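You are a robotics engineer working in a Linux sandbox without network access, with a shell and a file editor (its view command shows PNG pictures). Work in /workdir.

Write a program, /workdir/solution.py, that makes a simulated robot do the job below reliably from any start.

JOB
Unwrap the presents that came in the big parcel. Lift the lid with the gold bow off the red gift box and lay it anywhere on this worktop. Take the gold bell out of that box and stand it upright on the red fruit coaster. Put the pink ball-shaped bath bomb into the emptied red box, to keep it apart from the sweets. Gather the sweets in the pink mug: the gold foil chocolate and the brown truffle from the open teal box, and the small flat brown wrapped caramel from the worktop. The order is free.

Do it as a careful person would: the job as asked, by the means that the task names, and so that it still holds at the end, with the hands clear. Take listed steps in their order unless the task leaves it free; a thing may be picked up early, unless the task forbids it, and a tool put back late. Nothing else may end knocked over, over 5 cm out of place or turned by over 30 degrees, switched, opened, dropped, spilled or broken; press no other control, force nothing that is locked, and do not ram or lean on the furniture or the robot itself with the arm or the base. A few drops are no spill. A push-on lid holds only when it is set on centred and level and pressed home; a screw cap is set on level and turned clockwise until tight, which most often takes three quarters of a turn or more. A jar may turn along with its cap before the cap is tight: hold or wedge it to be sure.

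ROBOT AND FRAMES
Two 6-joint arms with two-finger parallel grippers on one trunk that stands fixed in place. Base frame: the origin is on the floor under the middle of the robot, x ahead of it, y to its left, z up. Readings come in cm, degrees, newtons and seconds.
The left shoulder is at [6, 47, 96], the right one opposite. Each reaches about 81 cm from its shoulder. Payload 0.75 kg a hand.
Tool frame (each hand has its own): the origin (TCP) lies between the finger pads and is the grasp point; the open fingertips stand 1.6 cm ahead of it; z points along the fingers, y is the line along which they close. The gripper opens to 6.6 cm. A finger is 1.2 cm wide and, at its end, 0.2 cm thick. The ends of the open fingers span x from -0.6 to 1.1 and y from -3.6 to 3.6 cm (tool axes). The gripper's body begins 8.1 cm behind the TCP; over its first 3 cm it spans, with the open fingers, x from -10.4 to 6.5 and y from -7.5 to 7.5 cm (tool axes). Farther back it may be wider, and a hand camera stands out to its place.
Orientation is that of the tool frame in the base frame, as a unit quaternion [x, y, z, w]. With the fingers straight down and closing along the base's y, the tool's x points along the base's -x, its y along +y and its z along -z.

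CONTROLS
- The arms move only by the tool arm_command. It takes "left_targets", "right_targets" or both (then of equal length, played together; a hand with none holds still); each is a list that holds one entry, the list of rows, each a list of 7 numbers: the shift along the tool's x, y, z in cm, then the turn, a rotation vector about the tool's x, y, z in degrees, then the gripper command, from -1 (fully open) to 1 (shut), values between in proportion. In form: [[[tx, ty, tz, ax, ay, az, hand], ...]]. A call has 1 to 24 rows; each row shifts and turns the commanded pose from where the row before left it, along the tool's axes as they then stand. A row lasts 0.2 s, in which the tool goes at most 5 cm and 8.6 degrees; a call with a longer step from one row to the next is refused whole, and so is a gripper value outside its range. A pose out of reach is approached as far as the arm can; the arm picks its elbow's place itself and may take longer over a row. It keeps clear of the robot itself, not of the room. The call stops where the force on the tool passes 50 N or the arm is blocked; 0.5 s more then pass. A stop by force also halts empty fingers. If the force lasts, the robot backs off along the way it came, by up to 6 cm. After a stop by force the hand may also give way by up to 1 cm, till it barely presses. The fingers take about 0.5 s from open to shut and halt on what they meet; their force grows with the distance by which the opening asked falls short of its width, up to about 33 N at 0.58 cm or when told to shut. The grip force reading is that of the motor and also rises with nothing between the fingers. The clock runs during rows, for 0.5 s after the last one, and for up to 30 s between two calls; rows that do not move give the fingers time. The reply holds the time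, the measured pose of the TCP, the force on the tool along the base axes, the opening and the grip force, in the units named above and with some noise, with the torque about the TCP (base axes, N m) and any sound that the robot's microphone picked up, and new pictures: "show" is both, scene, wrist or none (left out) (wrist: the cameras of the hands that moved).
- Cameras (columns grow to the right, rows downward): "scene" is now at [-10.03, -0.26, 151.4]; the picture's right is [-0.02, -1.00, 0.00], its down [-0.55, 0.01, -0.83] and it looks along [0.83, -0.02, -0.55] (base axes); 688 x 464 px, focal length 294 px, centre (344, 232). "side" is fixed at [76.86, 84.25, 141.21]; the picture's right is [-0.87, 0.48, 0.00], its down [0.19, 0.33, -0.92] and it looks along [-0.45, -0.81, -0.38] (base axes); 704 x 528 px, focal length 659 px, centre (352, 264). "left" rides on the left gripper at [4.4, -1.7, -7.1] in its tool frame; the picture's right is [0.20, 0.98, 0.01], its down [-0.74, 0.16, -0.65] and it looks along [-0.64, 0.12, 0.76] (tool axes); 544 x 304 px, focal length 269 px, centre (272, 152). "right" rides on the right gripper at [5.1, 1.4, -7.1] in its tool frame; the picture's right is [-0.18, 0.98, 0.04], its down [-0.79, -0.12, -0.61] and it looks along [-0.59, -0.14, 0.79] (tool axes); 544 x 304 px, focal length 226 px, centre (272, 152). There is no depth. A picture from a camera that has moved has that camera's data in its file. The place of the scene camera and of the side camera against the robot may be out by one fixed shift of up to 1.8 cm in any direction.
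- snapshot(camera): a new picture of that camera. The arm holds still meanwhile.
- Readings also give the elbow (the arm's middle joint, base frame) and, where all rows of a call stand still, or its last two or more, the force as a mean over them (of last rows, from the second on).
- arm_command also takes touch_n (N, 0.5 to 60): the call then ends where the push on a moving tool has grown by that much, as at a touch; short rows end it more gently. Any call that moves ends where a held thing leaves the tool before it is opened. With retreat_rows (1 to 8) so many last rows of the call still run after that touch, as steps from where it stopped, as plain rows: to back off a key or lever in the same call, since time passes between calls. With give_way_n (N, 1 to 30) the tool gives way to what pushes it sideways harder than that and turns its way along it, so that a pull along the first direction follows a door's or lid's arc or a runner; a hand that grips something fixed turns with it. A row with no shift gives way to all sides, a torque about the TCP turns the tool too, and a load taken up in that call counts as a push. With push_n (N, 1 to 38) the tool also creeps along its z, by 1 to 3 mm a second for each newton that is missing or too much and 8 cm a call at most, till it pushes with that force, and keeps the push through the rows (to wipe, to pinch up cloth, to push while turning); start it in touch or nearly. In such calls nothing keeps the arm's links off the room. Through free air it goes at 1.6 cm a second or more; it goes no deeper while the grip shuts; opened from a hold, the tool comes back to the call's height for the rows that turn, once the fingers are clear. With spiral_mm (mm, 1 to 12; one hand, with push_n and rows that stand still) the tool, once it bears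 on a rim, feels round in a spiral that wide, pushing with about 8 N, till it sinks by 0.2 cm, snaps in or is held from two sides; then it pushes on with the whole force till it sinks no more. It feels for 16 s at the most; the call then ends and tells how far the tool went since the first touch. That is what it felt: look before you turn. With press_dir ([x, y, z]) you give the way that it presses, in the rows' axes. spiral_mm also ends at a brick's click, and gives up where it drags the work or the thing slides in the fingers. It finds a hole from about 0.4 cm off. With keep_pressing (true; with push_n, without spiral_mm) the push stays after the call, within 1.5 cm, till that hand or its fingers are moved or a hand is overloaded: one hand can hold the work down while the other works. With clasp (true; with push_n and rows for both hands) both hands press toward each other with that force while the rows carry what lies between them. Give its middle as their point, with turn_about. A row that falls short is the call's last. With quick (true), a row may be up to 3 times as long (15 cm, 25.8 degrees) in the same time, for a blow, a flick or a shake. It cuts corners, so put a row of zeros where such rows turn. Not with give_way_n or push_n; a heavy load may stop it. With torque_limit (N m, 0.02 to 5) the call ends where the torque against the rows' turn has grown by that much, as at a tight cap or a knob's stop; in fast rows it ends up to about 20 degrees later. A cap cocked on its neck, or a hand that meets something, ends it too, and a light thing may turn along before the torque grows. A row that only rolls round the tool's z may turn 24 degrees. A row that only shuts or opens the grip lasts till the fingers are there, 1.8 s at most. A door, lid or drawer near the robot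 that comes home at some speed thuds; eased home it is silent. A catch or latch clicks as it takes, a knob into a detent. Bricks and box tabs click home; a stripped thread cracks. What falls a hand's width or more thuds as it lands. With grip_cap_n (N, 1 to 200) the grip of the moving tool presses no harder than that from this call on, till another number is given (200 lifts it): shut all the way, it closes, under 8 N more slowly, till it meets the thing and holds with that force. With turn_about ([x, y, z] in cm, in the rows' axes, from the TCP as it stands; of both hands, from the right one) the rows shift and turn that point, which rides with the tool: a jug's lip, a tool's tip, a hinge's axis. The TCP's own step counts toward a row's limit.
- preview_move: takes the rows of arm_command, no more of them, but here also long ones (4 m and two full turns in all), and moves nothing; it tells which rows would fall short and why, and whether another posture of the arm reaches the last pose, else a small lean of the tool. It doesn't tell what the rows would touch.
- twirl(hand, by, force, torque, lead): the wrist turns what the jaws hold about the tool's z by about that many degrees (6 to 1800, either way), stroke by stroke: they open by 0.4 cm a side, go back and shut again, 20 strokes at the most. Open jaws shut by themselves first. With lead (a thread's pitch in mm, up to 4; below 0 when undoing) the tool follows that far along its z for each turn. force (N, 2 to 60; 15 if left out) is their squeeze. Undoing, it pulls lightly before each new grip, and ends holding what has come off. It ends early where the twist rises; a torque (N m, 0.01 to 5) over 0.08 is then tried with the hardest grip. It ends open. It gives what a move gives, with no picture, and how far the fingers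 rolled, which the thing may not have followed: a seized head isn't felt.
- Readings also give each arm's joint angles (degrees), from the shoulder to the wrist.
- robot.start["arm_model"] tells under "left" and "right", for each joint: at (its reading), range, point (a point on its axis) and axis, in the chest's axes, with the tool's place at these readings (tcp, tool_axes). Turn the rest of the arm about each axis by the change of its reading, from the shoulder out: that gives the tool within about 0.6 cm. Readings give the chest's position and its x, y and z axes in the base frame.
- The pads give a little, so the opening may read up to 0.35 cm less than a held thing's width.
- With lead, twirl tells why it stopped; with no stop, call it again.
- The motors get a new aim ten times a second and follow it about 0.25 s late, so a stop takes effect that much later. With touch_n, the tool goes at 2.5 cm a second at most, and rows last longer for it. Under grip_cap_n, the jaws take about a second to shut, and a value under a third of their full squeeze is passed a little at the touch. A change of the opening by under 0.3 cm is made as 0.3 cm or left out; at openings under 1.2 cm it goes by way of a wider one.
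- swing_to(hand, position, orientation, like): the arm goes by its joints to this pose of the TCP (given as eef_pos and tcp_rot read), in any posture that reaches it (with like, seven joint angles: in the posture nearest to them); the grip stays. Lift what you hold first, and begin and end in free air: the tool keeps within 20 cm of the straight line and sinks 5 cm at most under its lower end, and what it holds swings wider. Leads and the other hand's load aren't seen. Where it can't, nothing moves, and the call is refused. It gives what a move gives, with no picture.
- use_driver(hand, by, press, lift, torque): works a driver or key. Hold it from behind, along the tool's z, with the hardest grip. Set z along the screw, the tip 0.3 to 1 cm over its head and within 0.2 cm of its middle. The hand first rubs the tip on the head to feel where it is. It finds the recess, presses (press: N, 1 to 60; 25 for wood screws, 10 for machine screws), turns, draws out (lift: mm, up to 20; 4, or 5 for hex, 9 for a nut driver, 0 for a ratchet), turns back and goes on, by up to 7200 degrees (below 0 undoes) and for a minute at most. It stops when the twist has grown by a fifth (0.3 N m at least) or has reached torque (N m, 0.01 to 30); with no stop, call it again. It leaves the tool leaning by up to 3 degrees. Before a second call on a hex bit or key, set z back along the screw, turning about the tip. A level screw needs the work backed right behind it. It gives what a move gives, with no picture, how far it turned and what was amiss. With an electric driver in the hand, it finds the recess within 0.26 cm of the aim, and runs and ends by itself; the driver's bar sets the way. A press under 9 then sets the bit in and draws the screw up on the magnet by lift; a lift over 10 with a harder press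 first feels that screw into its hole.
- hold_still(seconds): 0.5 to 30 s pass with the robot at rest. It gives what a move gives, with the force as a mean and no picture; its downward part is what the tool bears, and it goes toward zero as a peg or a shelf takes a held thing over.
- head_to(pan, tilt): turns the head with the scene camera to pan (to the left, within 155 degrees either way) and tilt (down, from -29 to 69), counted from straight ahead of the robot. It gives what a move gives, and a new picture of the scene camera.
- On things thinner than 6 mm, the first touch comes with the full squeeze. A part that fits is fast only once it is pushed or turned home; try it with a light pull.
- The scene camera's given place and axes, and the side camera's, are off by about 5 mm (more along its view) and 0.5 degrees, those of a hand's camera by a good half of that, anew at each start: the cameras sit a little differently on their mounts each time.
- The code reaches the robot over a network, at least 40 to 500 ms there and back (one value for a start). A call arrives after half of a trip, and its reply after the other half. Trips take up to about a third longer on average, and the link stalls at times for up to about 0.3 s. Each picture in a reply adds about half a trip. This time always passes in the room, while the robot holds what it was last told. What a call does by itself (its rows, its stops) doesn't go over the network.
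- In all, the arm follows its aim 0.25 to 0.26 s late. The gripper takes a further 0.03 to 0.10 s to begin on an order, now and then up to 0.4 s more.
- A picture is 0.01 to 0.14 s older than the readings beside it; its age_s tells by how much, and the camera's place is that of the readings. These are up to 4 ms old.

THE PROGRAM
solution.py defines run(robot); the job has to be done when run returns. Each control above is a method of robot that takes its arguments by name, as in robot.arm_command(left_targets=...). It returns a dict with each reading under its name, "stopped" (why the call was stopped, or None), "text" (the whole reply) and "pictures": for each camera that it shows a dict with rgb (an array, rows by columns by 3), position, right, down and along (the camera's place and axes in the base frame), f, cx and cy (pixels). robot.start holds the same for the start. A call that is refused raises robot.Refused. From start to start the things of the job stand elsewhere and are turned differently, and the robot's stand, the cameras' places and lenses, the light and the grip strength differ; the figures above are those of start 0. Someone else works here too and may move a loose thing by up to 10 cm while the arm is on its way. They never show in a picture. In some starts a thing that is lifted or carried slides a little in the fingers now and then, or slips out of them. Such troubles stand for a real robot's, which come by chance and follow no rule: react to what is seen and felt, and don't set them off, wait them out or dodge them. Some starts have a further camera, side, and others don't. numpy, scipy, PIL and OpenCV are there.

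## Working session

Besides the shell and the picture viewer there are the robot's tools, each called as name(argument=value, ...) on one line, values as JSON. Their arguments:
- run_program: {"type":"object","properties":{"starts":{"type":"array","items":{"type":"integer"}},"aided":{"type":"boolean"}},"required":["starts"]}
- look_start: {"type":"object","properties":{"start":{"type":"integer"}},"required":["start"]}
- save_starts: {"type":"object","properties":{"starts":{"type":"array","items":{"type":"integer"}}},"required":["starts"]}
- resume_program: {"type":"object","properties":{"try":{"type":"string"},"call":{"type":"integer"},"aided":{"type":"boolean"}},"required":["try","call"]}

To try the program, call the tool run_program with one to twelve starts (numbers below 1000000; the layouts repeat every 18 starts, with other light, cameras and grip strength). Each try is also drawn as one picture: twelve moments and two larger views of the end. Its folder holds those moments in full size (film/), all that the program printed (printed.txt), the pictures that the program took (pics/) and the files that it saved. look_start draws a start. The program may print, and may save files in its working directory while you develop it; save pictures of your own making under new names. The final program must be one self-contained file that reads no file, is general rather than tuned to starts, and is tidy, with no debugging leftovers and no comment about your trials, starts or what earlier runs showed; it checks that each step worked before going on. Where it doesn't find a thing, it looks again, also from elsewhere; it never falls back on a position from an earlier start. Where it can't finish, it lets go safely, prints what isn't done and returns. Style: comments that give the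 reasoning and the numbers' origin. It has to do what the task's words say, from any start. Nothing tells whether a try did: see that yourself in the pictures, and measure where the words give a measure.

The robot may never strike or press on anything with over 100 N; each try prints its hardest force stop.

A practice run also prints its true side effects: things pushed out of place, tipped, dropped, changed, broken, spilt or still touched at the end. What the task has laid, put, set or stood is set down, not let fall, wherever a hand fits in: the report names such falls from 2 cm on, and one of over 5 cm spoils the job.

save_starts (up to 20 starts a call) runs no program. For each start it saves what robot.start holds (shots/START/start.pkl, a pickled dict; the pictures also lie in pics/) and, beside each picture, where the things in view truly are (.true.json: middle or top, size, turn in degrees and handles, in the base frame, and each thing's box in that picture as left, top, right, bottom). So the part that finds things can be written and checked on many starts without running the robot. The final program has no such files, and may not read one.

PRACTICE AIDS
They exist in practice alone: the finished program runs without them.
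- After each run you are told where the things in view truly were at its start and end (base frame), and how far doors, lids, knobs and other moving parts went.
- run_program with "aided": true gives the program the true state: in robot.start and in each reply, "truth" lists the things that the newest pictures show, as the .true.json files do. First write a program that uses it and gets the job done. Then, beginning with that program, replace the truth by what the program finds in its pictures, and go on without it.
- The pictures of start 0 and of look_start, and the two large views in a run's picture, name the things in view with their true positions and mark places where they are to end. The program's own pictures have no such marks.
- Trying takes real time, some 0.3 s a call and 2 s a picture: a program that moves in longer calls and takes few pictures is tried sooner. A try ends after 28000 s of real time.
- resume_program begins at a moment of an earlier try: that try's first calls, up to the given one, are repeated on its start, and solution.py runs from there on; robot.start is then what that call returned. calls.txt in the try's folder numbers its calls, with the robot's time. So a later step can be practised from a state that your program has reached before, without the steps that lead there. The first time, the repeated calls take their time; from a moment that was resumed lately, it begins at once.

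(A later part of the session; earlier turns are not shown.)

```bash
cd /workdir && cat src/g_job.py
```

```text
# ------------------------------------------------------------------------------------------- job

class Errand:
    """Bringing one thing to its place."""

    def __init__(self, name, grips, force, widths, target=None, place=None, after=()):
        self.name, self.grips, self.target, self.place = name, grips, target, place
        self.force, self.widths = force, widths  # the squeeze, and the gaps that mean it is held
        self.after = set(after)  # what has to be done first


# Chocolate keeps a dent from 7 N on; the rest is hard. The caramel is the last into the mug, as it fills it.
ERRANDS = [Errand("truffle", sweet_grips, 4.0, (1.7, 3.3), "mug", into_mug),
           Errand("foil chocolate", sweet_grips, 4.0, (1.3, 2.7), "mug", into_mug),
           Errand("caramel", caramel_grips, 6.0, (1.2, 3.25), "mug", into_mug),
           Errand("lid", lid_grips, 18.0, (1.0, 2.4)),
           Errand("bell", bell_grips, 18.0, (0.45, 1.6), "coaster", onto_coaster, after=["lid"]),
           Errand("bath bomb", bomb_grips, 12.0, (4.8, 6.7), "red box", into_red_box, after=["bell"])]
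# Where the task says that things are packed.
PACKED = {"truffle": "teal box", "foil chocolate": "teal box", "bell": "red box"}


class Job:
    def __init__(self, robot):
        self.robot, self.world = robot, World(robot)
        self.arms = list(self.world.arms.values())
        self.missed_at = []  # places where a thing was not seen just before the hand got there
        self.sweets = np.zeros(2)  # what the last look into the mug showed
        self.done = set()

    @property
    def carrier(self):
        """The arm that holds something, or None."""
        return next((arm for arm in self.arms if arm.load), None)

    # Moving

    def travel(self, arm, goal):
        arm.follow(plan_route(self.world, arm, goal), pace=2.5 if arm.load else 3.5, rest=2)

    def park(self, but=None):
        for arm in self.arms:
            home = inverse(arm.side, SHOULDER[arm.side] + [25, 0, 25], attitude(0, 5))
            if arm is not but and np.abs(arm.joints - home).max() > 8:
                self.travel(arm, home)

    def go(self, arm, p, axes):
        self.park(but=arm)
        self.travel(arm, arm.posture(p, axes))

    # Looking

    def look(self, point, distance, slant=0.0, away_from=()):
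        arms = [self.carrier] if self.carrier else self.arms
        plans = [plan_look(self.world, arm, point, distance, slant, away_from) for arm in arms]
        plan = min(plans, key=lambda plan: plan.cost + 0.05 * length(point - SHOULDER[plan.arm.side]))
        if plan.cost > 2 * Plan.WORST:
            raise Failed("no hand can be brought to look there")
        self.go(plan.arm, *plan.pose)
        if not plan.arm.load and plan.arm.opening < FULL_GAP:
            plan.arm.open_to(FULL_GAP)
        return self.world.picture(plan.arm.side)

    def survey(self, shift):
        """Pictures of the whole worktop, from places shifted by so much."""
        world = self.world
        self.park()
        reply = self.robot.head_to(pan=float(shift[1]), tilt=42)
        views = [View("scene", reply["pictures"]["scene"], world.belief, world.arms)]
        # Between the fingers a hand's camera takes in a patch some 25 cm wide.
        for spot in ((40, -60), (37, -42), (46, -28), (42, -12), (63, 6), (41, 8), (38, 30), (59, 28), (54, 48),
                     (36, 52)):
            views.append(self.look(np.r_[np.add(spot, shift), world.worktop], 34))
        return views

    def take_stock(self):
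        """The first survey: it sets the cameras right, and finds the things and the clutter between them."""
        world, views = self.world, self.survey((0, 0))
        for camera in {view.camera for view in views}:
            own = [view for view in views if view.camera == camera]
            world.learn_cast(own)
            if camera != "scene":
                world.learn_mount(own)
        # The large things set the cameras right before the small ones are sought.
        world.discover(views, "gift", "teal box", "mug", "bath bomb")
        world.calibrate(views)
        world.discover(views, "gift", "teal box", "mug", "bath bomb", "coaster")
        for view in views:
            world.update(view, world.standing, within=4)
        for name in world.standing:
            world.orient(views, name)
        world.remap()
        world.discover(views, "caramel")
        with contextlib.suppress(Failed):
            # The fingers have to spare the truffle's neighbour. If it is missed here, its own errand seeks it again.
            self.find("teal box")
            self.find("foil chocolate")

    def confirm(self, name):
        """Measure a thing from close by where it is believed to be, if need be from several sides."""
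        world, sights, ragged = self.world, [], KINDS[name].ragged
        vessel, point = world.vessel_of(name), world.at(name, world.kind(name).middle)
        distance = near = 25 if KINDS[vessel or name].high[0] > 6 else 21
        for _ in range(5 if ragged else 4):
            # Seen from straight above, the mug shows nothing pink and the bell's handle no length.
            view, before = self.look(point, distance, 30 if name in ("mug", "bell") else 0, sights), world.at(name)
            if name in world.update(view, [name, vessel]):
                # From one side alone, something else may pass for the caramel: a new place needs a second look.
                if not ragged or length(world.at(name) - before) < 1.5:
                    world.remap()
                    return True
                view.glimpses[name] = world.middle(name)
            sights.append((point - view.position) / length(point - view.position))
            # From farther off, the gap between the fingers takes in all places that it may have been moved to.
            distance = near if name in view.glimpses else 26 if vessel else 38
            point = view.glimpses.get(name, world.middle(vessel or name))
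        return False

    def whereabouts(self, name):
        """The states in which to look for a thing, the likeliest first, and how well each is known."""
        world, met = self.world, name in self.world.belief.slots
        last = world.at(name) if met else np.zeros(3)
        vessels = [vessel for vessel in ("teal box", "red box") if vessel in world.standing and KINDS[name].small
                   and (length(world.at(vessel) - last) < 16 if met else vessel == PACKED.get(name))]
        for vessel in vessels:
            yield np.r_[world.at(vessel)[:2], BOX_FLOOR, 0, 1, 1], 3.0
        for shift in ((5, -9), (-4, 8)):
            views = self.survey(shift)
            # Things stay near where they last were; but a ball rolls, and the caramel may have been mistaken.
            within = 25 if met and name not in ("bath bomb", "caramel") else np.inf
            for state in world.candidates(views, name, last, within)[:3]:
                world.put(name, state, 3.0)
                world.orient(views, name)
                yield world.belief[name], 3.0

    def find(self, name):
        """Measure a thing. If it is not where it was, look into the boxes near by, then all over."""
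        world = self.world
        if name in world.standing and self.confirm(name):
            return
        last = world.belief[name] if name in world.belief.slots else None
        for state, spread in self.whereabouts(name):
            world.put(name, state, spread)
            if self.confirm(name):
                return
        if last is not None:
            world.put(name, last, 10.0)
        world.standing.discard(name)
        raise Hopeless(f"the {name} was not found")

    # Handling

    def grip_state(self, source):
        """The state of the thing that a grip on source would hold."""
        return self.world.belief[source] + LID_SEAT * (source == "gift") * np.eye(6)[2]

    def destination(self, errand, arm, load, gap):
        """The plan for setting a load down: in its place, else on the worktop, on the way there."""
        world = self.world
        if errand.name == "lid":
            def liking(spots):
                # Near the box, but off the patch that both arms reach, where things are passed across.
                shared = np.exp(-(length(spots[:, :2] - [33, 0]) / 14) ** 2)
                return 0.12 * length(spots - world.at("gift")) + 5 * shared

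            return onto_worktop(world, arm, load, gap, liking), True
        plan = errand.place(world, arm, load, gap)
        nearest = min(SHOULDER, key=lambda side: length(world.at(errand.target) - SHOULDER[side]))
        # A tight fit is put up with only if the other hand would do no better.
        if plan.cost < Plan.WORST * (1 if arm.side == nearest else 0.65):
            return plan, True

        def stretch(spots):
            return 0.4 * np.maximum(length(spots - SHOULDER[nearest]) - 48, 0)

        return onto_worktop(world, arm, load, gap, stretch), False

    def choose_grip(self, errand, source):
        """The grip that is best for both picking up and setting down."""
        options = []
        for arm in self.arms:
            for grip in errand.grips(self.world, arm, source):
                if grip.cost < Plan.WORST:
                    load = Load(errand.name, self.grip_state(source), self.world.worktop, *grip.pose)
                    plan, final = self.destination(errand, arm, load, 0.9 * errand.widths[1])
                    if plan.cost < Plan.WORST:
                        options.append((grip.cost + plan.cost + 20 * (not final), grip))
        if not options:
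            raise Hopeless(f"no hand can reach the {errand.name} and carry it on")
        return min(options, key=lambda option: option[0])[1]

    def watch(self, plan, name, leeway):
        """Look once more at what the hand is heading for, and give up the plan if that has been moved."""
        world, before, place = self.world, plan.pose[0], self.world.at(name)
        for loose in {name, plan.vessel} - {None}:
            world.belief.loosen(loose, [0.15, 0.15, 0, 0, 0, 0])
        # A load hides most of what the hand's camera would show.
        view = world.picture("scene" if plan.arm.load else plan.arm.side)
        seen = name in world.update(view, [name, plan.vessel], within=0)
        world.nudge(plan.vessel)
        # If it was missed here before and yet found in place, the hand's shadow hides it.
        hidden = any(length(place - missed) < 0.6 for missed in self.missed_at)
        if length(plan.pose[0] - before) > leeway or not (seen or hidden) and world.gone(view, name):
            self.missed_at.append(place)
            raise Failed(f"the {name} is no longer where it was")

    def pick_up(self, errand):
        world = self.world
        source = "gift" if errand.name == "lid" and "lid" not in world.belief.slots else errand.name
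        self.find(source)
        grip = self.choose_grip(errand, source)
        arm, (p, axes) = grip.arm, grip.pose
        # Drawn back along the camera's gaze, the hand keeps the thing in the middle of its picture.
        for back in (8, 10, 12, 14):
            start = p - back * axes @ arm.gaze
            if world.clearances(arm, arm.posture(start, axes)[None], FULL_GAP).min() > 1:
                break
        self.go(arm, start, axes)
        arm.learn()
        self.watch(grip, source, 1.2)
        arm.open_to(grip.gap)
        arm.line(grip.pose[0] - 7.5 * axes[:, 2], axes)
        for short in (4.5, 2.0, 0.0):
            p, axes = grip.pose
            if not arm.approach(p, axes, -axes[:, 2], short):
                raise Failed(f"the fingers were held up short of the {errand.name}")
            if short:
                self.watch(grip, source, 0.5)
        arm.shut(errand.force)
        for ease in (0.15, 0.3, 0.45, 0.65, 0.9):
            if arm.gap > errand.widths[1]:
                # So light a squeeze cannot drag the fingertips over what they rest on.
                arm.line(p + ease * UP, axes)
                arm.shut(errand.force)
        if not errand.widths[0] < arm.gap < errand.widths[1]:
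            arm.open_to(grip.gap)
            raise Failed(f"the fingers missed the {errand.name}")
        p, axes = arm.pose
        state = self.grip_state(source)
        # Closing has pushed the thing to the middle between the fingers.
        state[:2] -= ((world.middle(source) - p) @ axes[:, 1] * axes[:, 1])[:2]
        arm.load, held = Load(errand.name, state, world.worktop, p, axes), arm.gap
        world.standing.discard(source)
        if source == "gift":
            world.put("red box", world.belief["gift"], 0.5)
        arm.line(p + UP * (KINDS[grip.vessel].high[2] + 1.5 if grip.vessel else 4), pace=1.0)
        if arm.gap < min(errand.widths[0], held - 0.3):
            raise Failed(f"the {errand.name} slipped out")

    def set_down(self, errand, plan, target=None):
        """Bring the load to where the plan says, and let go of it if the target is still there."""
        world, arm, (p, axes) = self.world, plan.arm, plan.pose
        if plan.cost > Plan.WORST:
            raise Failed(f"there is no place for the {errand.name} within reach")
        lowest = (p + arm.load.points @ axes.T)[:, 2].min() - world.worktop
        rise = KINDS[plan.vessel].high[2] + 2 - lowest if plan.vessel else 3
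        self.go(arm, p + (rise + 1.5) * UP, axes)
        arm.learn()
        arm.line(p + rise * UP, axes)
        arm.learn()
        if target:
            self.watch(plan, target, 0.8)
        p, axes = plan.pose
        if plan.vessel == "mug":
            arm.approach(p, axes, UP)
        elif arm.approach(p, axes, UP, 1.1):
            arm.touch_down(p, axes, 2.0)
        held = arm.gap
        if held < errand.widths[0]:
            raise Failed(f"the {errand.name} slipped out")
        if arm.pose[0][2] > p[2] + 2.5:
            raise Failed(f"the {errand.name} was held up above its place")
        if target == "mug":
            self.watch(plan, target, 1.5)
        self.let_go(arm, plan.gap)
        if held > FULL_GAP - 0.6:
            self.shed(arm, held)
        arm.line(np.r_[arm.pose[0][:2], p[2] + (rise if plan.vessel else 4)], pace=1.0)
        if target == "mug":
            # In the mug the fingers could hardly open; what still clings to them drops now.
            arm.open_to(FULL_GAP)

    def shed(self, arm, held):
        """Make sure that a ball as wide as the open fingers stays behind when they rise."""
        p, axes = arm.pose
        for aside in (-2.2, 2.2, -3.0):
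            arm.line(np.r_[arm.pose[0][:2], p[2] + 3], axes, pace=1.0)
            arm.open_to(held - 0.7)
            if arm.gap < held - 0.35:
                return
            arm.line(p, axes, pace=1.0)
            arm.open_to(FULL_GAP)
            # Behind their tips the fingers stand wider apart: there the ball comes loose, and they leave sideways.
            arm.line(p - 1.8 * UP, axes, pace=0.7)
            arm.line(p - 1.0 * UP + aside * axes[:, 0] * [1, 1, 0], axes, pace=0.7)

    def let_go(self, arm, gap):
        """Open the fingers and note where the thing should now be."""
        world, load, (p, axes) = self.world, arm.load, arm.pose
        arm.load = None
        x, y, _ = p + axes @ (load.foot if load.name == "bell" else load.middle)
        state = np.r_[x, y, 0, bearing(axes @ load.axes[:, 0]), load.state[4:]]
        world.put(load.name, state, 1.0)
        if world.vessel_of(load.name):
            state[2] = MUG_FLOOR if world.vessel_of(load.name) == "mug" else BOX_FLOOR
        elif "coaster" in world.standing and world.distance("coaster", world.at(load.name)) < 0:
            state[2] = COASTER_HEIGHT
        world.put(load.name, state, 1.0)
        arm.open_to(gap)

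    def put_aside(self, errand):
        """Stand the load on the nearest bare spot."""
        arm = self.carrier
        here = arm.pose[0]
        self.set_down(errand, onto_worktop(self.world, arm, arm.load, arm.gap, lambda spots: 0.2 * length(spots - here)))

    def recover(self, errand):
        """After a failure: note a load that is lost, and lift the hands clear."""
        arm = self.carrier
        if arm:
            with contextlib.suppress(Failed):
                # What merely lies between the fingers stays behind now.
                arm.line(arm.pose[0] + 1.5 * UP, pace=1.0)
            arm.shut(errand.force)
            if arm.gap < errand.widths[0]:
                self.let_go(arm, 2.0)
        for arm in self.arms:
            if arm.pose[0][2] < self.world.worktop + 14:
                arm.line(np.r_[arm.pose[0][:2], self.world.worktop + 15], pace=1.0)

    def check(self, errand):
        """Look whether the thing has come to rest where it belongs."""
        world, name, target = self.world, errand.name, errand.target
        if target == "mug":
            world.standing.discard(name)
            self.find("mug")
            before, self.sweets = self.sweets, world.sweets_in_mug(self.look(world.middle("mug"), 21))
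            # Of the smallest sweet some 3 square cm show.
            return (self.sweets - before).max() > 1
        self.find(name)
        if target and target not in world.seen:
            self.find(target)
        if target == "coaster":
            # So far off its middle, the bell's lip still rests on the coaster.
            return length((world.at(name) - world.at(target))[:2]) < 1.8
        return world.vessel_of(name) == target

    def attempt(self, errand):
        """Go on with an errand from wherever it stands. True once it is done."""
        world, target, arm = self.world, errand.target, self.carrier
        seen = world.update(world.picture("scene"), world.standing)
        if arm is None:
            if target and world.vessel_of(errand.name) == target:
                return self.check(errand)  # it has slipped out right over its place
            if target:
                self.find(target)
            self.pick_up(errand)
        # A hand can look past a slim load. If the target is not found so, the search needs free hands.
        elif target and not (arm.gap < 4 and self.confirm(target) or target in seen):
            self.put_aside(errand)
            return False
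        arm = self.carrier
        plan, final = self.destination(errand, arm, arm.load, arm.gap)
        self.set_down(errand, plan, target if final else None)
        if final and not self.check(errand):
            raise Failed(f"the {errand.name} is not in its place")
        return final

    def carry_out(self, errand):
        """Try an errand until it works, and end with empty hands."""
        for _ in range(7):
            try:
                if self.attempt(errand):
                    self.done.add(errand.name)
                    return
            except Failed as failure:
                print(f"{errand.name}: {failure}")
                with contextlib.suppress(Failed):
                    self.recover(errand)
                if isinstance(failure, Hopeless):
                    break
        with contextlib.suppress(Failed):
            if self.carrier:
                self.put_aside(errand)
        if self.carrier:
            # With no bare spot in reach, it is lowered onto whatever lies below.
            arm, (p, axes) = self.carrier, self.carrier.pose
            with contextlib.suppress(Failed):
                arm.touch_down(p, axes, p[2] - self.world.worktop)
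            self.let_go(arm, arm.gap + 1)
            self.recover(errand)

    def work(self):
        self.take_stock()
        # What fails at first may work once the other things are out of the way.
        for errand in ERRANDS * 2:
            if errand.name not in self.done and errand.after <= self.done:
                self.carry_out(errand)
        self.park()


def run(robot):
    job = Job(robot)
    try:
        job.work()
    except Failed as failure:
        print("Stopped:", failure)
    for errand in ERRANDS:
        if errand.name not in job.done:
            print(f"Not done: bringing the {errand.name} to the {errand.target or 'worktop'}.")
```

```bash
cd /workdir && cat src/d_world.py
```

```text
# ----------------------------------------------------------------------------------------- world

# The part of the room that the arms can reach, as a grid of 1 cm.
CELLS = np.stack(np.meshgrid(np.arange(10.0, 90.0), np.arange(-100.0, 100.0), indexing="ij"), -1)
REACHABLE = np.any([length(CELLS - shoulder[:2]) < 81 for shoulder in SHOULDER.values()], 0)
TALLEST = 25  # kitchen clutter is no taller than a litre carton


def cell_values(table, places):
    """A table over CELLS, read at these places."""
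    return sample(table, (places[..., :2] - CELLS[0, 0])[..., ::-1])


class Clutter:
    """All that is not part of the job: space is taken unless views see bare worktop through it."""

    def __init__(self):
        self.voxels = block(CELLS[:, 0, 0], CELLS[0, :, 1], np.arange(TALLEST)).reshape(*CELLS.shape[:2], -1, 3)
        self.votes = np.zeros(self.voxels.shape[:3] + (2,), np.float32)
        self.free = np.zeros(CELLS.shape[:2], bool)
        self.open = np.zeros(CELLS.shape[:2])  # 0 under clutter, 1 on the rest of the worktop, between these beyond it
        self.set_heights(np.full(CELLS.shape[:2], TALLEST) * (CELLS[..., 0] > 25))

    def vote(self, view, known, worktop):
        bare = view.mask("bare")
        self.votes += sample(np.dstack([known & bare, known & ~bare]), view.project(self.voxels + worktop * UP))

    def rebuild(self, explained):
        """Turn the votes into heights, leaving out the cells that the job's own things explain."""
        bare, taken = np.moveaxis(self.votes, 3, 0)
        ground = ndimage.median_filter(bare[..., 0] > 0.4 * taken[..., 0], 3)
        on_worktop = CELLS[..., 0] > self.front_edge(ground)
        self.free = ground & on_worktop
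        self.open = np.where(on_worktop, ground | explained, 0.6)
        heights = np.cumprod(bare <= 0.4 * taken, 2).sum(2) * (taken[..., 0] > 0.5) * on_worktop * ~explained
        self.set_heights(ndimage.grey_opening(heights, 3))

    @staticmethod
    def front_edge(ground):
        """For each y, the x of the line with most bare cells behind it and fewest before it."""
        xs, slopes = grid(np.arange(15, 36, 0.5), np.linspace(-0.2, 0.2, 41))
        ys = CELLS[0, :, 1]
        lines = np.stack(np.broadcast_arrays(xs[:, None] + slopes[:, None] * ys, ys), -1)
        step = sum(np.sign(d) * cell_values(ground, lines + [d, 0]).sum(1) for d in (-2, -1, 1, 2))
        return lines[step.argmax(), :, 0]

    def set_heights(self, heights):
        self.heights = heights
        solid = np.arange(TALLEST + 8) < heights[..., None]
        self.field = ndimage.distance_transform_edt(~solid) - ndimage.distance_transform_edt(solid) - 0.5

    def distance(self, points, worktop):
        index = np.rint(points - [*CELLS[0, 0], worktop]).astype(int)
        return self.field[tuple(np.moveaxis(np.clip(index, 0, np.array(self.field.shape) - 1), -1, 0))]


class World:
    """What is known about the worktop, and the looking that keeps it true."""

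    def __init__(self, robot):
        self.robot, self.belief = robot, Belief()
        # Spreads: joint offsets and sag that give the stated 2 to 6 degrees; the stated mounts.
        for side in SHOULDER:
            self.belief.set(side, np.zeros(16), [1.2, 1.2, 1.2, 3, 2.5, 3, 0.7, 0.7, 1, 1] + [0.35] * 6)
        self.belief.set("scene", np.zeros(6), [1.0] * 3 + [0.5] * 3)
        self.belief.set("wobble", np.zeros(6), np.ones(6))
        # A kitchen worktop is some 90 cm high; the pictures tell the rest.
        self.belief.set("worktop", [91.0], [2.0])
        self.arms = {side: Arm(robot, side, self.belief) for side in SHOULDER}
        self.standing = set()  # the things whose places are known
        self.seen = set()  # those measured in the latest view
        self.casts, self.clutter = {}, Clutter()

    @property
    def worktop(self):
        return self.belief["worktop"][0]

    def at(self, name, point=(0, 0, 0)):
        return placed(np.asarray(point, float), self.belief[name], self.worktop)

    def middle(self, name):
        return self.at(name, KINDS[name].middle)

    def parts(self, name):
        return [self.at(name, part) for part in KINDS[name].parts + KINDS[name].extras]

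    def put(self, name, state, spread):
        """Note that a thing now stands about there, to within spread cm."""
        kind = KINDS[name]
        self.belief.set(name, state, [spread, spread, 0.05, 20 if kind.period else 0.01] + [kind.size_spread] * 2)
        self.standing.add(name)

    def nudge(self, vessel):
        """Note that the fingers may have brushed this vessel."""
        if vessel:
            self.belief.loosen(vessel, [0.4, 0.4, 0, 3 if KINDS[vessel].period else 0, 0, 0])

    def picture(self, camera):
        return View(camera, self.robot.snapshot(camera=camera)["pictures"][camera], self.belief, self.arms)

    def learn_cast(self, views):
        """The worktop's colour in one camera: most of the darker pixels at its level show it."""
        logs = []
        for view in views:
            uv = view.project(np.c_[CELLS[18:60, 40:160].reshape(-1, 2), np.full(42 * 120, self.worktop)])
            logs.append(np.log(sample(view.smooth, uv)[sample(~view.robot_cover(), uv) > 0.99] + 3))
        logs = np.vstack(logs)
        logs = logs[np.hypot(logs[:, 0] - logs[:, 1], logs[:, 2] - logs[:, 1]) < 0.75]
        light = logs.mean(1)
        logs = logs[light < np.percentile(light, 20) + 0.7]
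        self.casts[views[0].camera] = np.median(logs - logs.mean(1, keepdims=True), 0) + np.median(logs.mean(1))

    def learn_mount(self, views):
        """Where a hand's camera sits, from the fingertips, which stay sharp in a mean of its views."""
        view, side = views[0], views[0].camera
        image = blurred(np.mean([v.rgb.max(2) for v in views], 0), 1)
        tips = [finger_slice(0, view.postures[side][1], sign) for sign in (-1, 1)]
        h = self.belief.pick(side)[-6:]
        info, u = np.linalg.inv(h @ self.belief.cov @ h.T), np.zeros(6)

        def project(points, change):
            return view.project(points, view.mount(self.belief[side][-6:] + change))

        for reach in (25, 18, 10, 6, 3):
            points, uv, normals = outline_points(tips, lambda p: project(p, u))
            near_tip = points[:, 2] > -0.6
            points, uv, normals = points[near_tip], uv[near_tip], normals[near_tip]
            t = np.arange(-reach - 1, reach + 1.1, 0.25)
            shades = np.log(sample(image, uv[:, None] + t[:, None] * normals[:, None]) + 10)
            edges = uv + t[4:-4][(shades[:, 8:] - shades[:, :-8]).argmax(1), None] * normals
            u, cov = robust_fit(lambda c: np.sum((project(points, c) - edges) * normals, 1), u, info,
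                                2.5, reach / 4)
        self.belief.condition(h, u, cov)

    def enter(self, view):
        """Make a view ready for fitting. Play in the joints gives each one a small error of its own."""
        self.belief.set("wobble", np.zeros(6), [0.02] * 6 if view.camera == "scene" else [0.1] * 3 + [0.25] * 3)
        view.refresh()
        view.balance(self.casts[view.camera])
        view.clear = ~view.robot_cover()
        turns = view.pose_jacobian()[3:]
        view.spread = np.sqrt(np.diag(turns @ self.belief.cov @ turns.T).max())
        return view

    def vessel_of(self, name):
        """The vessel within whose walls the thing lies, or None."""
        for vessel in self.standing if name in self.standing else ():
            kind = KINDS[vessel]
            offset = (self.at(name) - self.at(vessel)) @ turn(UP, self.belief[vessel][3])
            if kind.wall and KINDS[name].small and np.abs(offset[:2]).max() < kind.high[0]:
                return vessel
        return None

    def kind(self, name):
        return BOXED_KINDS[name] if name in BOXED_KINDS and self.vessel_of(name) else KINDS[name]

    def evidence(self, view, name):
        """The pixels of a thing's colour, and those that can tell at all: not taken by something else."""
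        known, vessel, colour = view.clear, self.vessel_of(name), self.kind(name).colour
        # What stands behind a thing matters only if it can show and be taken for its colour.
        unmistakable = name in self.standing and (vessel or colour in ("teal", "pink", "pale"))
        for other in self.standing - {name}:
            parts = self.parts(other)
            if other == vessel:
                rim = parts[0][parts[0][:, 2] > parts[0][:, 2].max() - 0.01]
                known = known & view.cover([rim + 0.08 * (rim.mean(0) - rim)])
            elif self.vessel_of(other) == name or (name, other) == ("bell", "coaster"):
                continue
            elif (not unmistakable or vessel and self.vessel_of(other) == vessel
                  or length((self.at(other) - view.position)[:2]) < length((self.at(name) - view.position)[:2])):
                known = known & ~grown(view.cover(parts), 3)
        return view.mask(colour), known

    def climb(self, view, name, state, evidence, step):
        """Shift and turn the thing, in ever smaller steps, to where it best covers its colour."""
        kind = self.kind(name)
        best = Sighting(view, kind, state, self.worktop, evidence)
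        moves = np.eye(6)[[0, 1, 3] if kind.period else [0, 1]] * [1, 1, 1, 9, 1, 1]
        while step > 0.1 and best.seen > 0.1:
            tries = [Sighting(view, kind, best.state + sign * step * move, self.worktop, evidence)
                     for move in moves for sign in (-1, 1)]
            better = max(tries, key=lambda s: s.score)
            if better.score > best.score + 1e-3:
                best = better
            else:
                step /= 2
        return best

    def search(self, view, name, state, within):
        """Sightings within that distance of the state's place, the best first."""
        kind, evidence = self.kind(name), self.evidence(view, name)
        corners = square(2 * np.sqrt(kind.high[0] * kind.high[1]), kind.low[2], kind.high[2])
        places = np.dstack([CELLS, np.full(CELLS.shape[:2], self.worktop + state[2])])[:, :, None] + corners
        uv = view.project(places)
        centre, half = (uv.max(2) + uv.min(2)) / 2, (uv.max(2) - uv.min(2)) / 2 + 1
        sums = cv2.integral((evidence[0] & evidence[1]).astype(np.uint8))

        def count(scale):
            (x0, y0), (x1, y1) = (np.moveaxis(np.clip(centre + s * half, 0, view.shape[::-1]).astype(int), 2, 0)
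                                  for s in (-scale, scale))
            return (sums[y1, x1] - sums[y0, x1] - sums[y1, x0] + sums[y0, x0]) / (4 * half.prod(2))

        # A first guess from boxes: full of the colour inside, free of it around.
        guess = count(0.6) / 0.36 - (count(1.3) - count(0.95))
        guess[(view.depth(places).min(2) < 3) | (length(CELLS - state[:2]) > within) | ~REACHABLE] = 0
        peaks = np.argwhere((guess == ndimage.maximum_filter(guess, 3 if kind.high[0] < 2 else 5)) & (guess > 0.2))
        found = []
        for ij in sorted(map(tuple, peaks), key=lambda ij: -guess[ij])[:10 if kind.ragged else 5]:
            turned = [Sighting(view, kind, np.r_[CELLS[ij], state[2], state[3] + yaw, state[4:]], self.worktop,
                               evidence) for yaw in np.arange(-kind.period / 2, kind.period / 2 + 1, 22.5)]
            found.append(self.climb(view, name, max(turned, key=lambda s: s.score).state, evidence,
                                    max(kind.high[0] / 3, 0.5)))
        return sorted(found, key=lambda s: -s.score)

    def measure(self, view, name, state, evidence):
        """Fit the thing's outline to the view, together with the camera's pose.

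        Gives how surprising the result is (a chi square, infinite if it does not fit) and the update.
        """
        kind, belief, worktop = self.kind(name), self.belief, self.worktop
        believed, (mask, known) = belief[name], evidence
        h = np.vstack([view.pose_jacobian(), belief.pick(name)])
        h[8] += belief.pick("worktop")[0]
        # The last unknown is by how many pixels blur lets the outline look too large.
        info = np.diag(np.r_[np.zeros(12), 1 / (3.0 if kind.ragged else 0.4) ** 2])
        info[:12, :12] = np.linalg.inv(h @ belief.cov @ h.T)
        u = np.r_[np.zeros(6), state - believed, 0]
        pixels_per_cm = view.f / view.depth(placed(kind.middle, state, worktop))

        def project(points, u):
            pose = view.position + u[:3], rotation(u[3:6]) @ view.axes
            return view.project(placed(points, believed + u[6:12], worktop), pose)

        def outline(u, coloured):
            """The outline where it can be seen. Around an opening, the colour ends at the near rim, not the far."""
            points, _, normals = outline_points(kind.parts, lambda p: project(p, u))
            if coloured and kind.hollow is not None:
                points[points[:, 2] > kind.high[2] - 0.01, :2] *= -1
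            uv = project(points, u)
            shown = (sample(known, uv + 3 * normals) > 0.99) & (sample(known, uv) > 0.99)
            return points[shown], uv[shown], normals[shown], len(uv)

        for reach in (3 + 0.5 * pixels_per_cm, 2 + 0.2 * pixels_per_cm, 0, 0):
            points, uv, normals, count = outline(u, reach)
            if len(uv) < 16:
                return np.inf, None
            if reach or kind.ragged:
                offsets = view.mask_edges(mask, uv, normals, reach or 2 + 0.4 * pixels_per_cm)
            else:
                offsets = view.contrast_edges(uv, normals)
            edges = uv + np.nan_to_num(offsets)[:, None] * normals
            good = ~np.isnan(offsets) & (sample(known, edges + 3 * normals) > 0.99) & (sample(known, edges) > 0.99)
            if good.sum() < 16:
                return np.inf, None
            points, edges, normals = points[good], edges[good], normals[good]
            # Errors run alike along an edge: a whole outline counts as 8 readings of 0.4 px and 0.5 mm.
            noise = np.hypot(0.4, (0.25 if kind.ragged else 0.05) * pixels_per_cm) * np.sqrt(count / 8)
            u, cov = robust_fit(lambda u: np.sum((project(points, u) - edges) * normals, 1) + u[12], u, info,
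                                noise, max(3 if kind.ragged else 0.8, reach / 3))
        misses = np.abs(np.sum((project(points, u) - edges) * normals, 1) + u[12])
        fitting = np.median(misses) < 1 + (0.3 if kind.ragged else 0.06) * pixels_per_cm
        if fitting and not kind.small:
            # A speckled worktop has edges everywhere; a true outline also runs along the edge of the colour.
            _, uv, normals, _ = outline(u, True)
            fitting = len(uv) and np.isfinite(view.mask_edges(mask, uv, normals, 1.5 + 0.12 * pixels_per_cm)).mean() > 0.6
        return u @ info @ u if fitting else np.inf, (h, u[:12], cov[:12, :12])

    def track(self, view, name, within=0.0):
        """Update a thing from a view, searching up to that far if it has moved. True if it was measured."""
        kind, evidence, belief = self.kind(name), self.evidence(view, name), self.belief
        sighting = self.climb(view, name, belief[name], evidence, max(kind.high[0] / 4, 0.4))
        if within and sighting.score < 0.5:
            best = max([sighting] + self.search(view, name, belief[name], within), key=lambda s: s.score)
            if best.score > 0.2:
                view.glimpses[name] = placed(kind.middle, best.state, self.worktop)
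            if best.score > 0.45:
                sighting = best
        # A glimpse of a part may refine what is known, but not settle an unknown place or camera.
        known = belief.spread(name)[0] < 1.2 and view.spread < 0.7
        if sighting.fill < 0.6 or sighting.score < (0.2 if known else 0.45):
            return False
        before = belief.saved()
        for moved in (False, True) if sighting.score > 0.45 else (False,):
            if moved:
                self.put(name, sighting.state, 5.0)
            surprise, update = self.measure(view, name, sighting.state, evidence)
            if surprise < 20:
                belief.condition(*update)
                view.refresh()
                if Sighting(view, kind, belief[name], self.worktop, evidence).fill > sighting.fill - 0.25:
                    return True
            belief.restore(before)
            view.refresh()
        return False

    def as_believed(self, view, name):
        return Sighting(view, self.kind(name), self.belief[name], self.worktop, self.evidence(view, name))

    def gone(self, view, name):
        """Whether the view shows the thing's place, and the thing is not there."""
        sighting = self.as_believed(view, name)
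        return sighting.seen > 0.3 and sighting.fill < 0.35

    def calibrate(self, views):
        """Fit the cameras and the things to the first views.

        One bad fit early on would spoil all later ones, so the views are taken in several orders,
        and the outcome is kept that explains them best.
        """
        start, outcomes, random = self.belief.saved(), [], np.random.default_rng(0)
        names = [name for name in KINDS if name in self.standing]
        for _ in range(5):
            self.belief.restore(start)
            for view in map(self.enter, [views[0], *random.permutation(views[1:])]):
                for name in names:
                    self.track(view, name, 4)
            score = sum(max(self.as_believed(view, name).score, 0) for view in map(self.enter, views) for name in names)
            outcomes.append((score, self.belief.saved()))
        self.belief.restore(max(outcomes, key=lambda outcome: outcome[0])[1])

    def update(self, view, sought=(), within=14.0):
        """Track all things in a view, vessels before their contents. Gives the names of those seen."""
        self.enter(view)
        self.seen = seen = set()
        for name in [name for name in KINDS if name in self.standing]:
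            if max(self.kind(name).high[1], 1.2) * view.f < (6 if name in sought else 7.5) * view.depth(self.middle(name)):
                continue  # too few pixels across to be measured
            contents, before = [n for n in self.standing if self.vessel_of(n) == name], self.belief[name]
            if self.track(view, name, within * (name in sought)):
                seen.add(name)
            moved = self.belief[name] - before
            for inside in contents if length(moved[:2]) > 1.5 else ():
                self.put(inside, self.belief[inside] + moved * [1, 1, 0, 0, 0, 0], 2.0)
        things = view.cover([part for name in self.standing for part in self.parts(name)])
        self.clutter.vote(view, view.clear & ~grown(things, 4), self.worktop)
        return seen

    def sweets_in_mug(self, view):
        """How many square cm inside the mug are redder, and how many yellower, than its white lining."""
        self.enter(view)
        mouth = view.cover([self.at("mug", lathe([(MUG_RADIUS - 0.8, MUG_HEIGHT)]))]) & view.clear
        if not mouth.any():
            return np.zeros(2)
        lining = mouth & (view.light >= np.median(view.light[mouth]))
        a, b = (blurred(tint, 1.5)[mouth] - np.median(tint[lining]) for tint in (view.redness, view.blueness))
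        return np.array([np.sum(a > 0.11), np.sum(b < -0.35)]) * (view.depth(self.at("mug", 2 * UP)) / view.f) ** 2

    def candidates(self, views, name, near=(0, 0), within=np.inf):
        """States in which the thing may stand on the worktop; first the one on which most views agree."""
        self.standing.discard(name)
        start, ragged = np.r_[near[:2], 0, 0, 1, 1.0], KINDS[name].ragged
        states = [s.state for view in map(self.enter, views)
                  for s in self.search(view, name, start, within)[:4 if ragged else 2] if s.score > 0.35]
        votes = np.zeros(len(states))
        for view in views:
            evidence = self.evidence(view, name)
            for i, state in enumerate(states):
                # Many an edge looks mottled, but only what lies flat is at the very same place in all views.
                s = self.climb(view, name, state, evidence, 0.0 if ragged else 1.0)
                score = max(s.score if length(s.state[:2] - state[:2]) < 6 else -1, -0.4 * s.seen)
                # Squared, since a thing of like colour fits fairly from all sides, but well from none.
                votes[i] += score * abs(score) - 0.12 * s.seen
        for i, state in enumerate(states if ragged else ()):
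            # It also has bare worktop all around it.
            around = placed(lathe([(1, 0)]) * (KINDS[name].high + 2.5), state, self.worktop)
            votes[i] += 2 * (cell_values(self.clutter.open, around).mean() - 0.8)
        chosen = []
        for i in np.argsort(-votes):
            if votes[i] > 0.15 and all(length((states[i] - state)[:2]) > 3 for state in chosen):
                chosen.append(states[i])
        return chosen

    def discover(self, views, *names):
        """Note each thing that is still missing at its likeliest place, if it has one."""
        for name in names:
            for state in () if name in self.standing else self.candidates(views, name)[:1]:
                self.put(name, state, 10.0)

    def orient(self, views, name):
        """Outlines do not tell how the lid's flat ribbon and the mug's handle lie; their colours do."""
        if name == "mug":
            parts, colour, turns = [MUG_HANDLE], "pink", np.arange(0, 360, 10)
        elif name in ("gift", "lid"):
            parts = [block((-0.5, 0.5), ends, KINDS[name].high[2:]) for ends in ((-6.5, -4.5), (4.5, 6.5))]
            colour, turns = "gold", np.array([0, 90])
        else:
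            return
        votes = np.zeros(len(turns))
        for view in map(self.enter, views):
            known = self.evidence(view, name)[1] & ~(grown(view.cover(self.parts(name)[:1]), 3) & (name == "mug"))
            # Seen from the side, the handle is mostly hole.
            worth = known * (view.mask(colour) - 0.2)
            votes += [worth[view.cover([self.at(name, part @ turn(UP, -a)) for part in parts])].sum() for a in turns]
        self.belief.mean[self.belief.slots[name][3]] += turns[votes.argmax()]

    def distance(self, name, points, padding=None):
        """From the points to a thing, taken as solid down to the worktop; or to its walls, padded outward."""
        kind, state = KINDS[name], self.belief[name]
        local, distances = (points - self.at(name)) @ turn(UP, state[3]), []
        for part in kind.parts + kind.extras:
            low, high = part.min(0) * state[[4, 4, 5]], part.max(0) * state[[4, 4, 5]]
            if kind.period or part is MUG_HANDLE:
                beside = np.maximum(*(np.maximum(low[i] - local[..., i], local[..., i] - high[i]) for i in (0, 1)))
            else:
                beside = np.hypot(local[..., 0], local[..., 1]) - high[0]
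            if padding is not None and part is kind.parts[0]:
                beside = np.maximum(-beside - kind.wall, beside - padding)
            above = local[..., 2] - high[2]
            distances.append(np.where((beside > 0) & (above > 0), np.hypot(beside, above), np.maximum(beside, above)))
        return np.min(distances, 0)

    def footprints(self, margin, ignore=None):
        cells = np.dstack([CELLS, np.full(CELLS.shape[:2], self.worktop)])
        return np.any([self.distance(name, cells) < margin for name in self.standing - {ignore}], 0)

    def remap(self):
        self.clutter.rebuild(self.footprints(1.5))

    def free_radius(self, ignore=None):
        """For each cell, how far around it the worktop is known to be bare."""
        return ndimage.distance_transform_edt(self.clutter.free & ~self.footprints(1.0, ignore)) - 0.5

    def clearances(self, arm, q, gap, load=None, ignore=None, vessel=None):
        """For each posture, the room between the arm and each obstacle: clutter, worktop, things."""
        p, tool, elbow = forward(arm.side, q)
        spheres = hand_spheres(gap, arm.lens)
        if load:
            spheres = np.vstack([spheres, np.pad(load.points, ((0, 0), (0, 1)))])
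        wrist = p - HAND * tool[..., 2]
        links = np.stack([wrist + t * (elbow - wrist) for t in np.linspace(0, 1, 6)], 1)
        points = np.concatenate([p[:, None] + spheres[:, :3] @ np.swapaxes(tool, 1, 2), links], 1)
        radii = np.r_[spheres[:, 3], np.full(6, 4.0)]
        rooms = [(self.clutter.distance(points, self.worktop) - radii).min(1),
                 (points[..., 2] - radii)[:, radii > 0].min(1) - self.worktop]
        # The fingers and the load belong inside the vessel, so for them its outside counts as wall.
        padding = np.broadcast_to(np.where(radii > 0, 0.7, 3.0), points.shape[:2])
        for name in self.standing - {ignore, load and load.name}:
            near = length(points - self.middle(name)) < length(KINDS[name].high) + 5 + radii
            distances = np.full(near.shape, 9.0)
            distances[near] = self.distance(name, points[near], padding[near] if name == vessel else None)
            rooms.append((distances - radii).min(1))
        return np.array(rooms)
```

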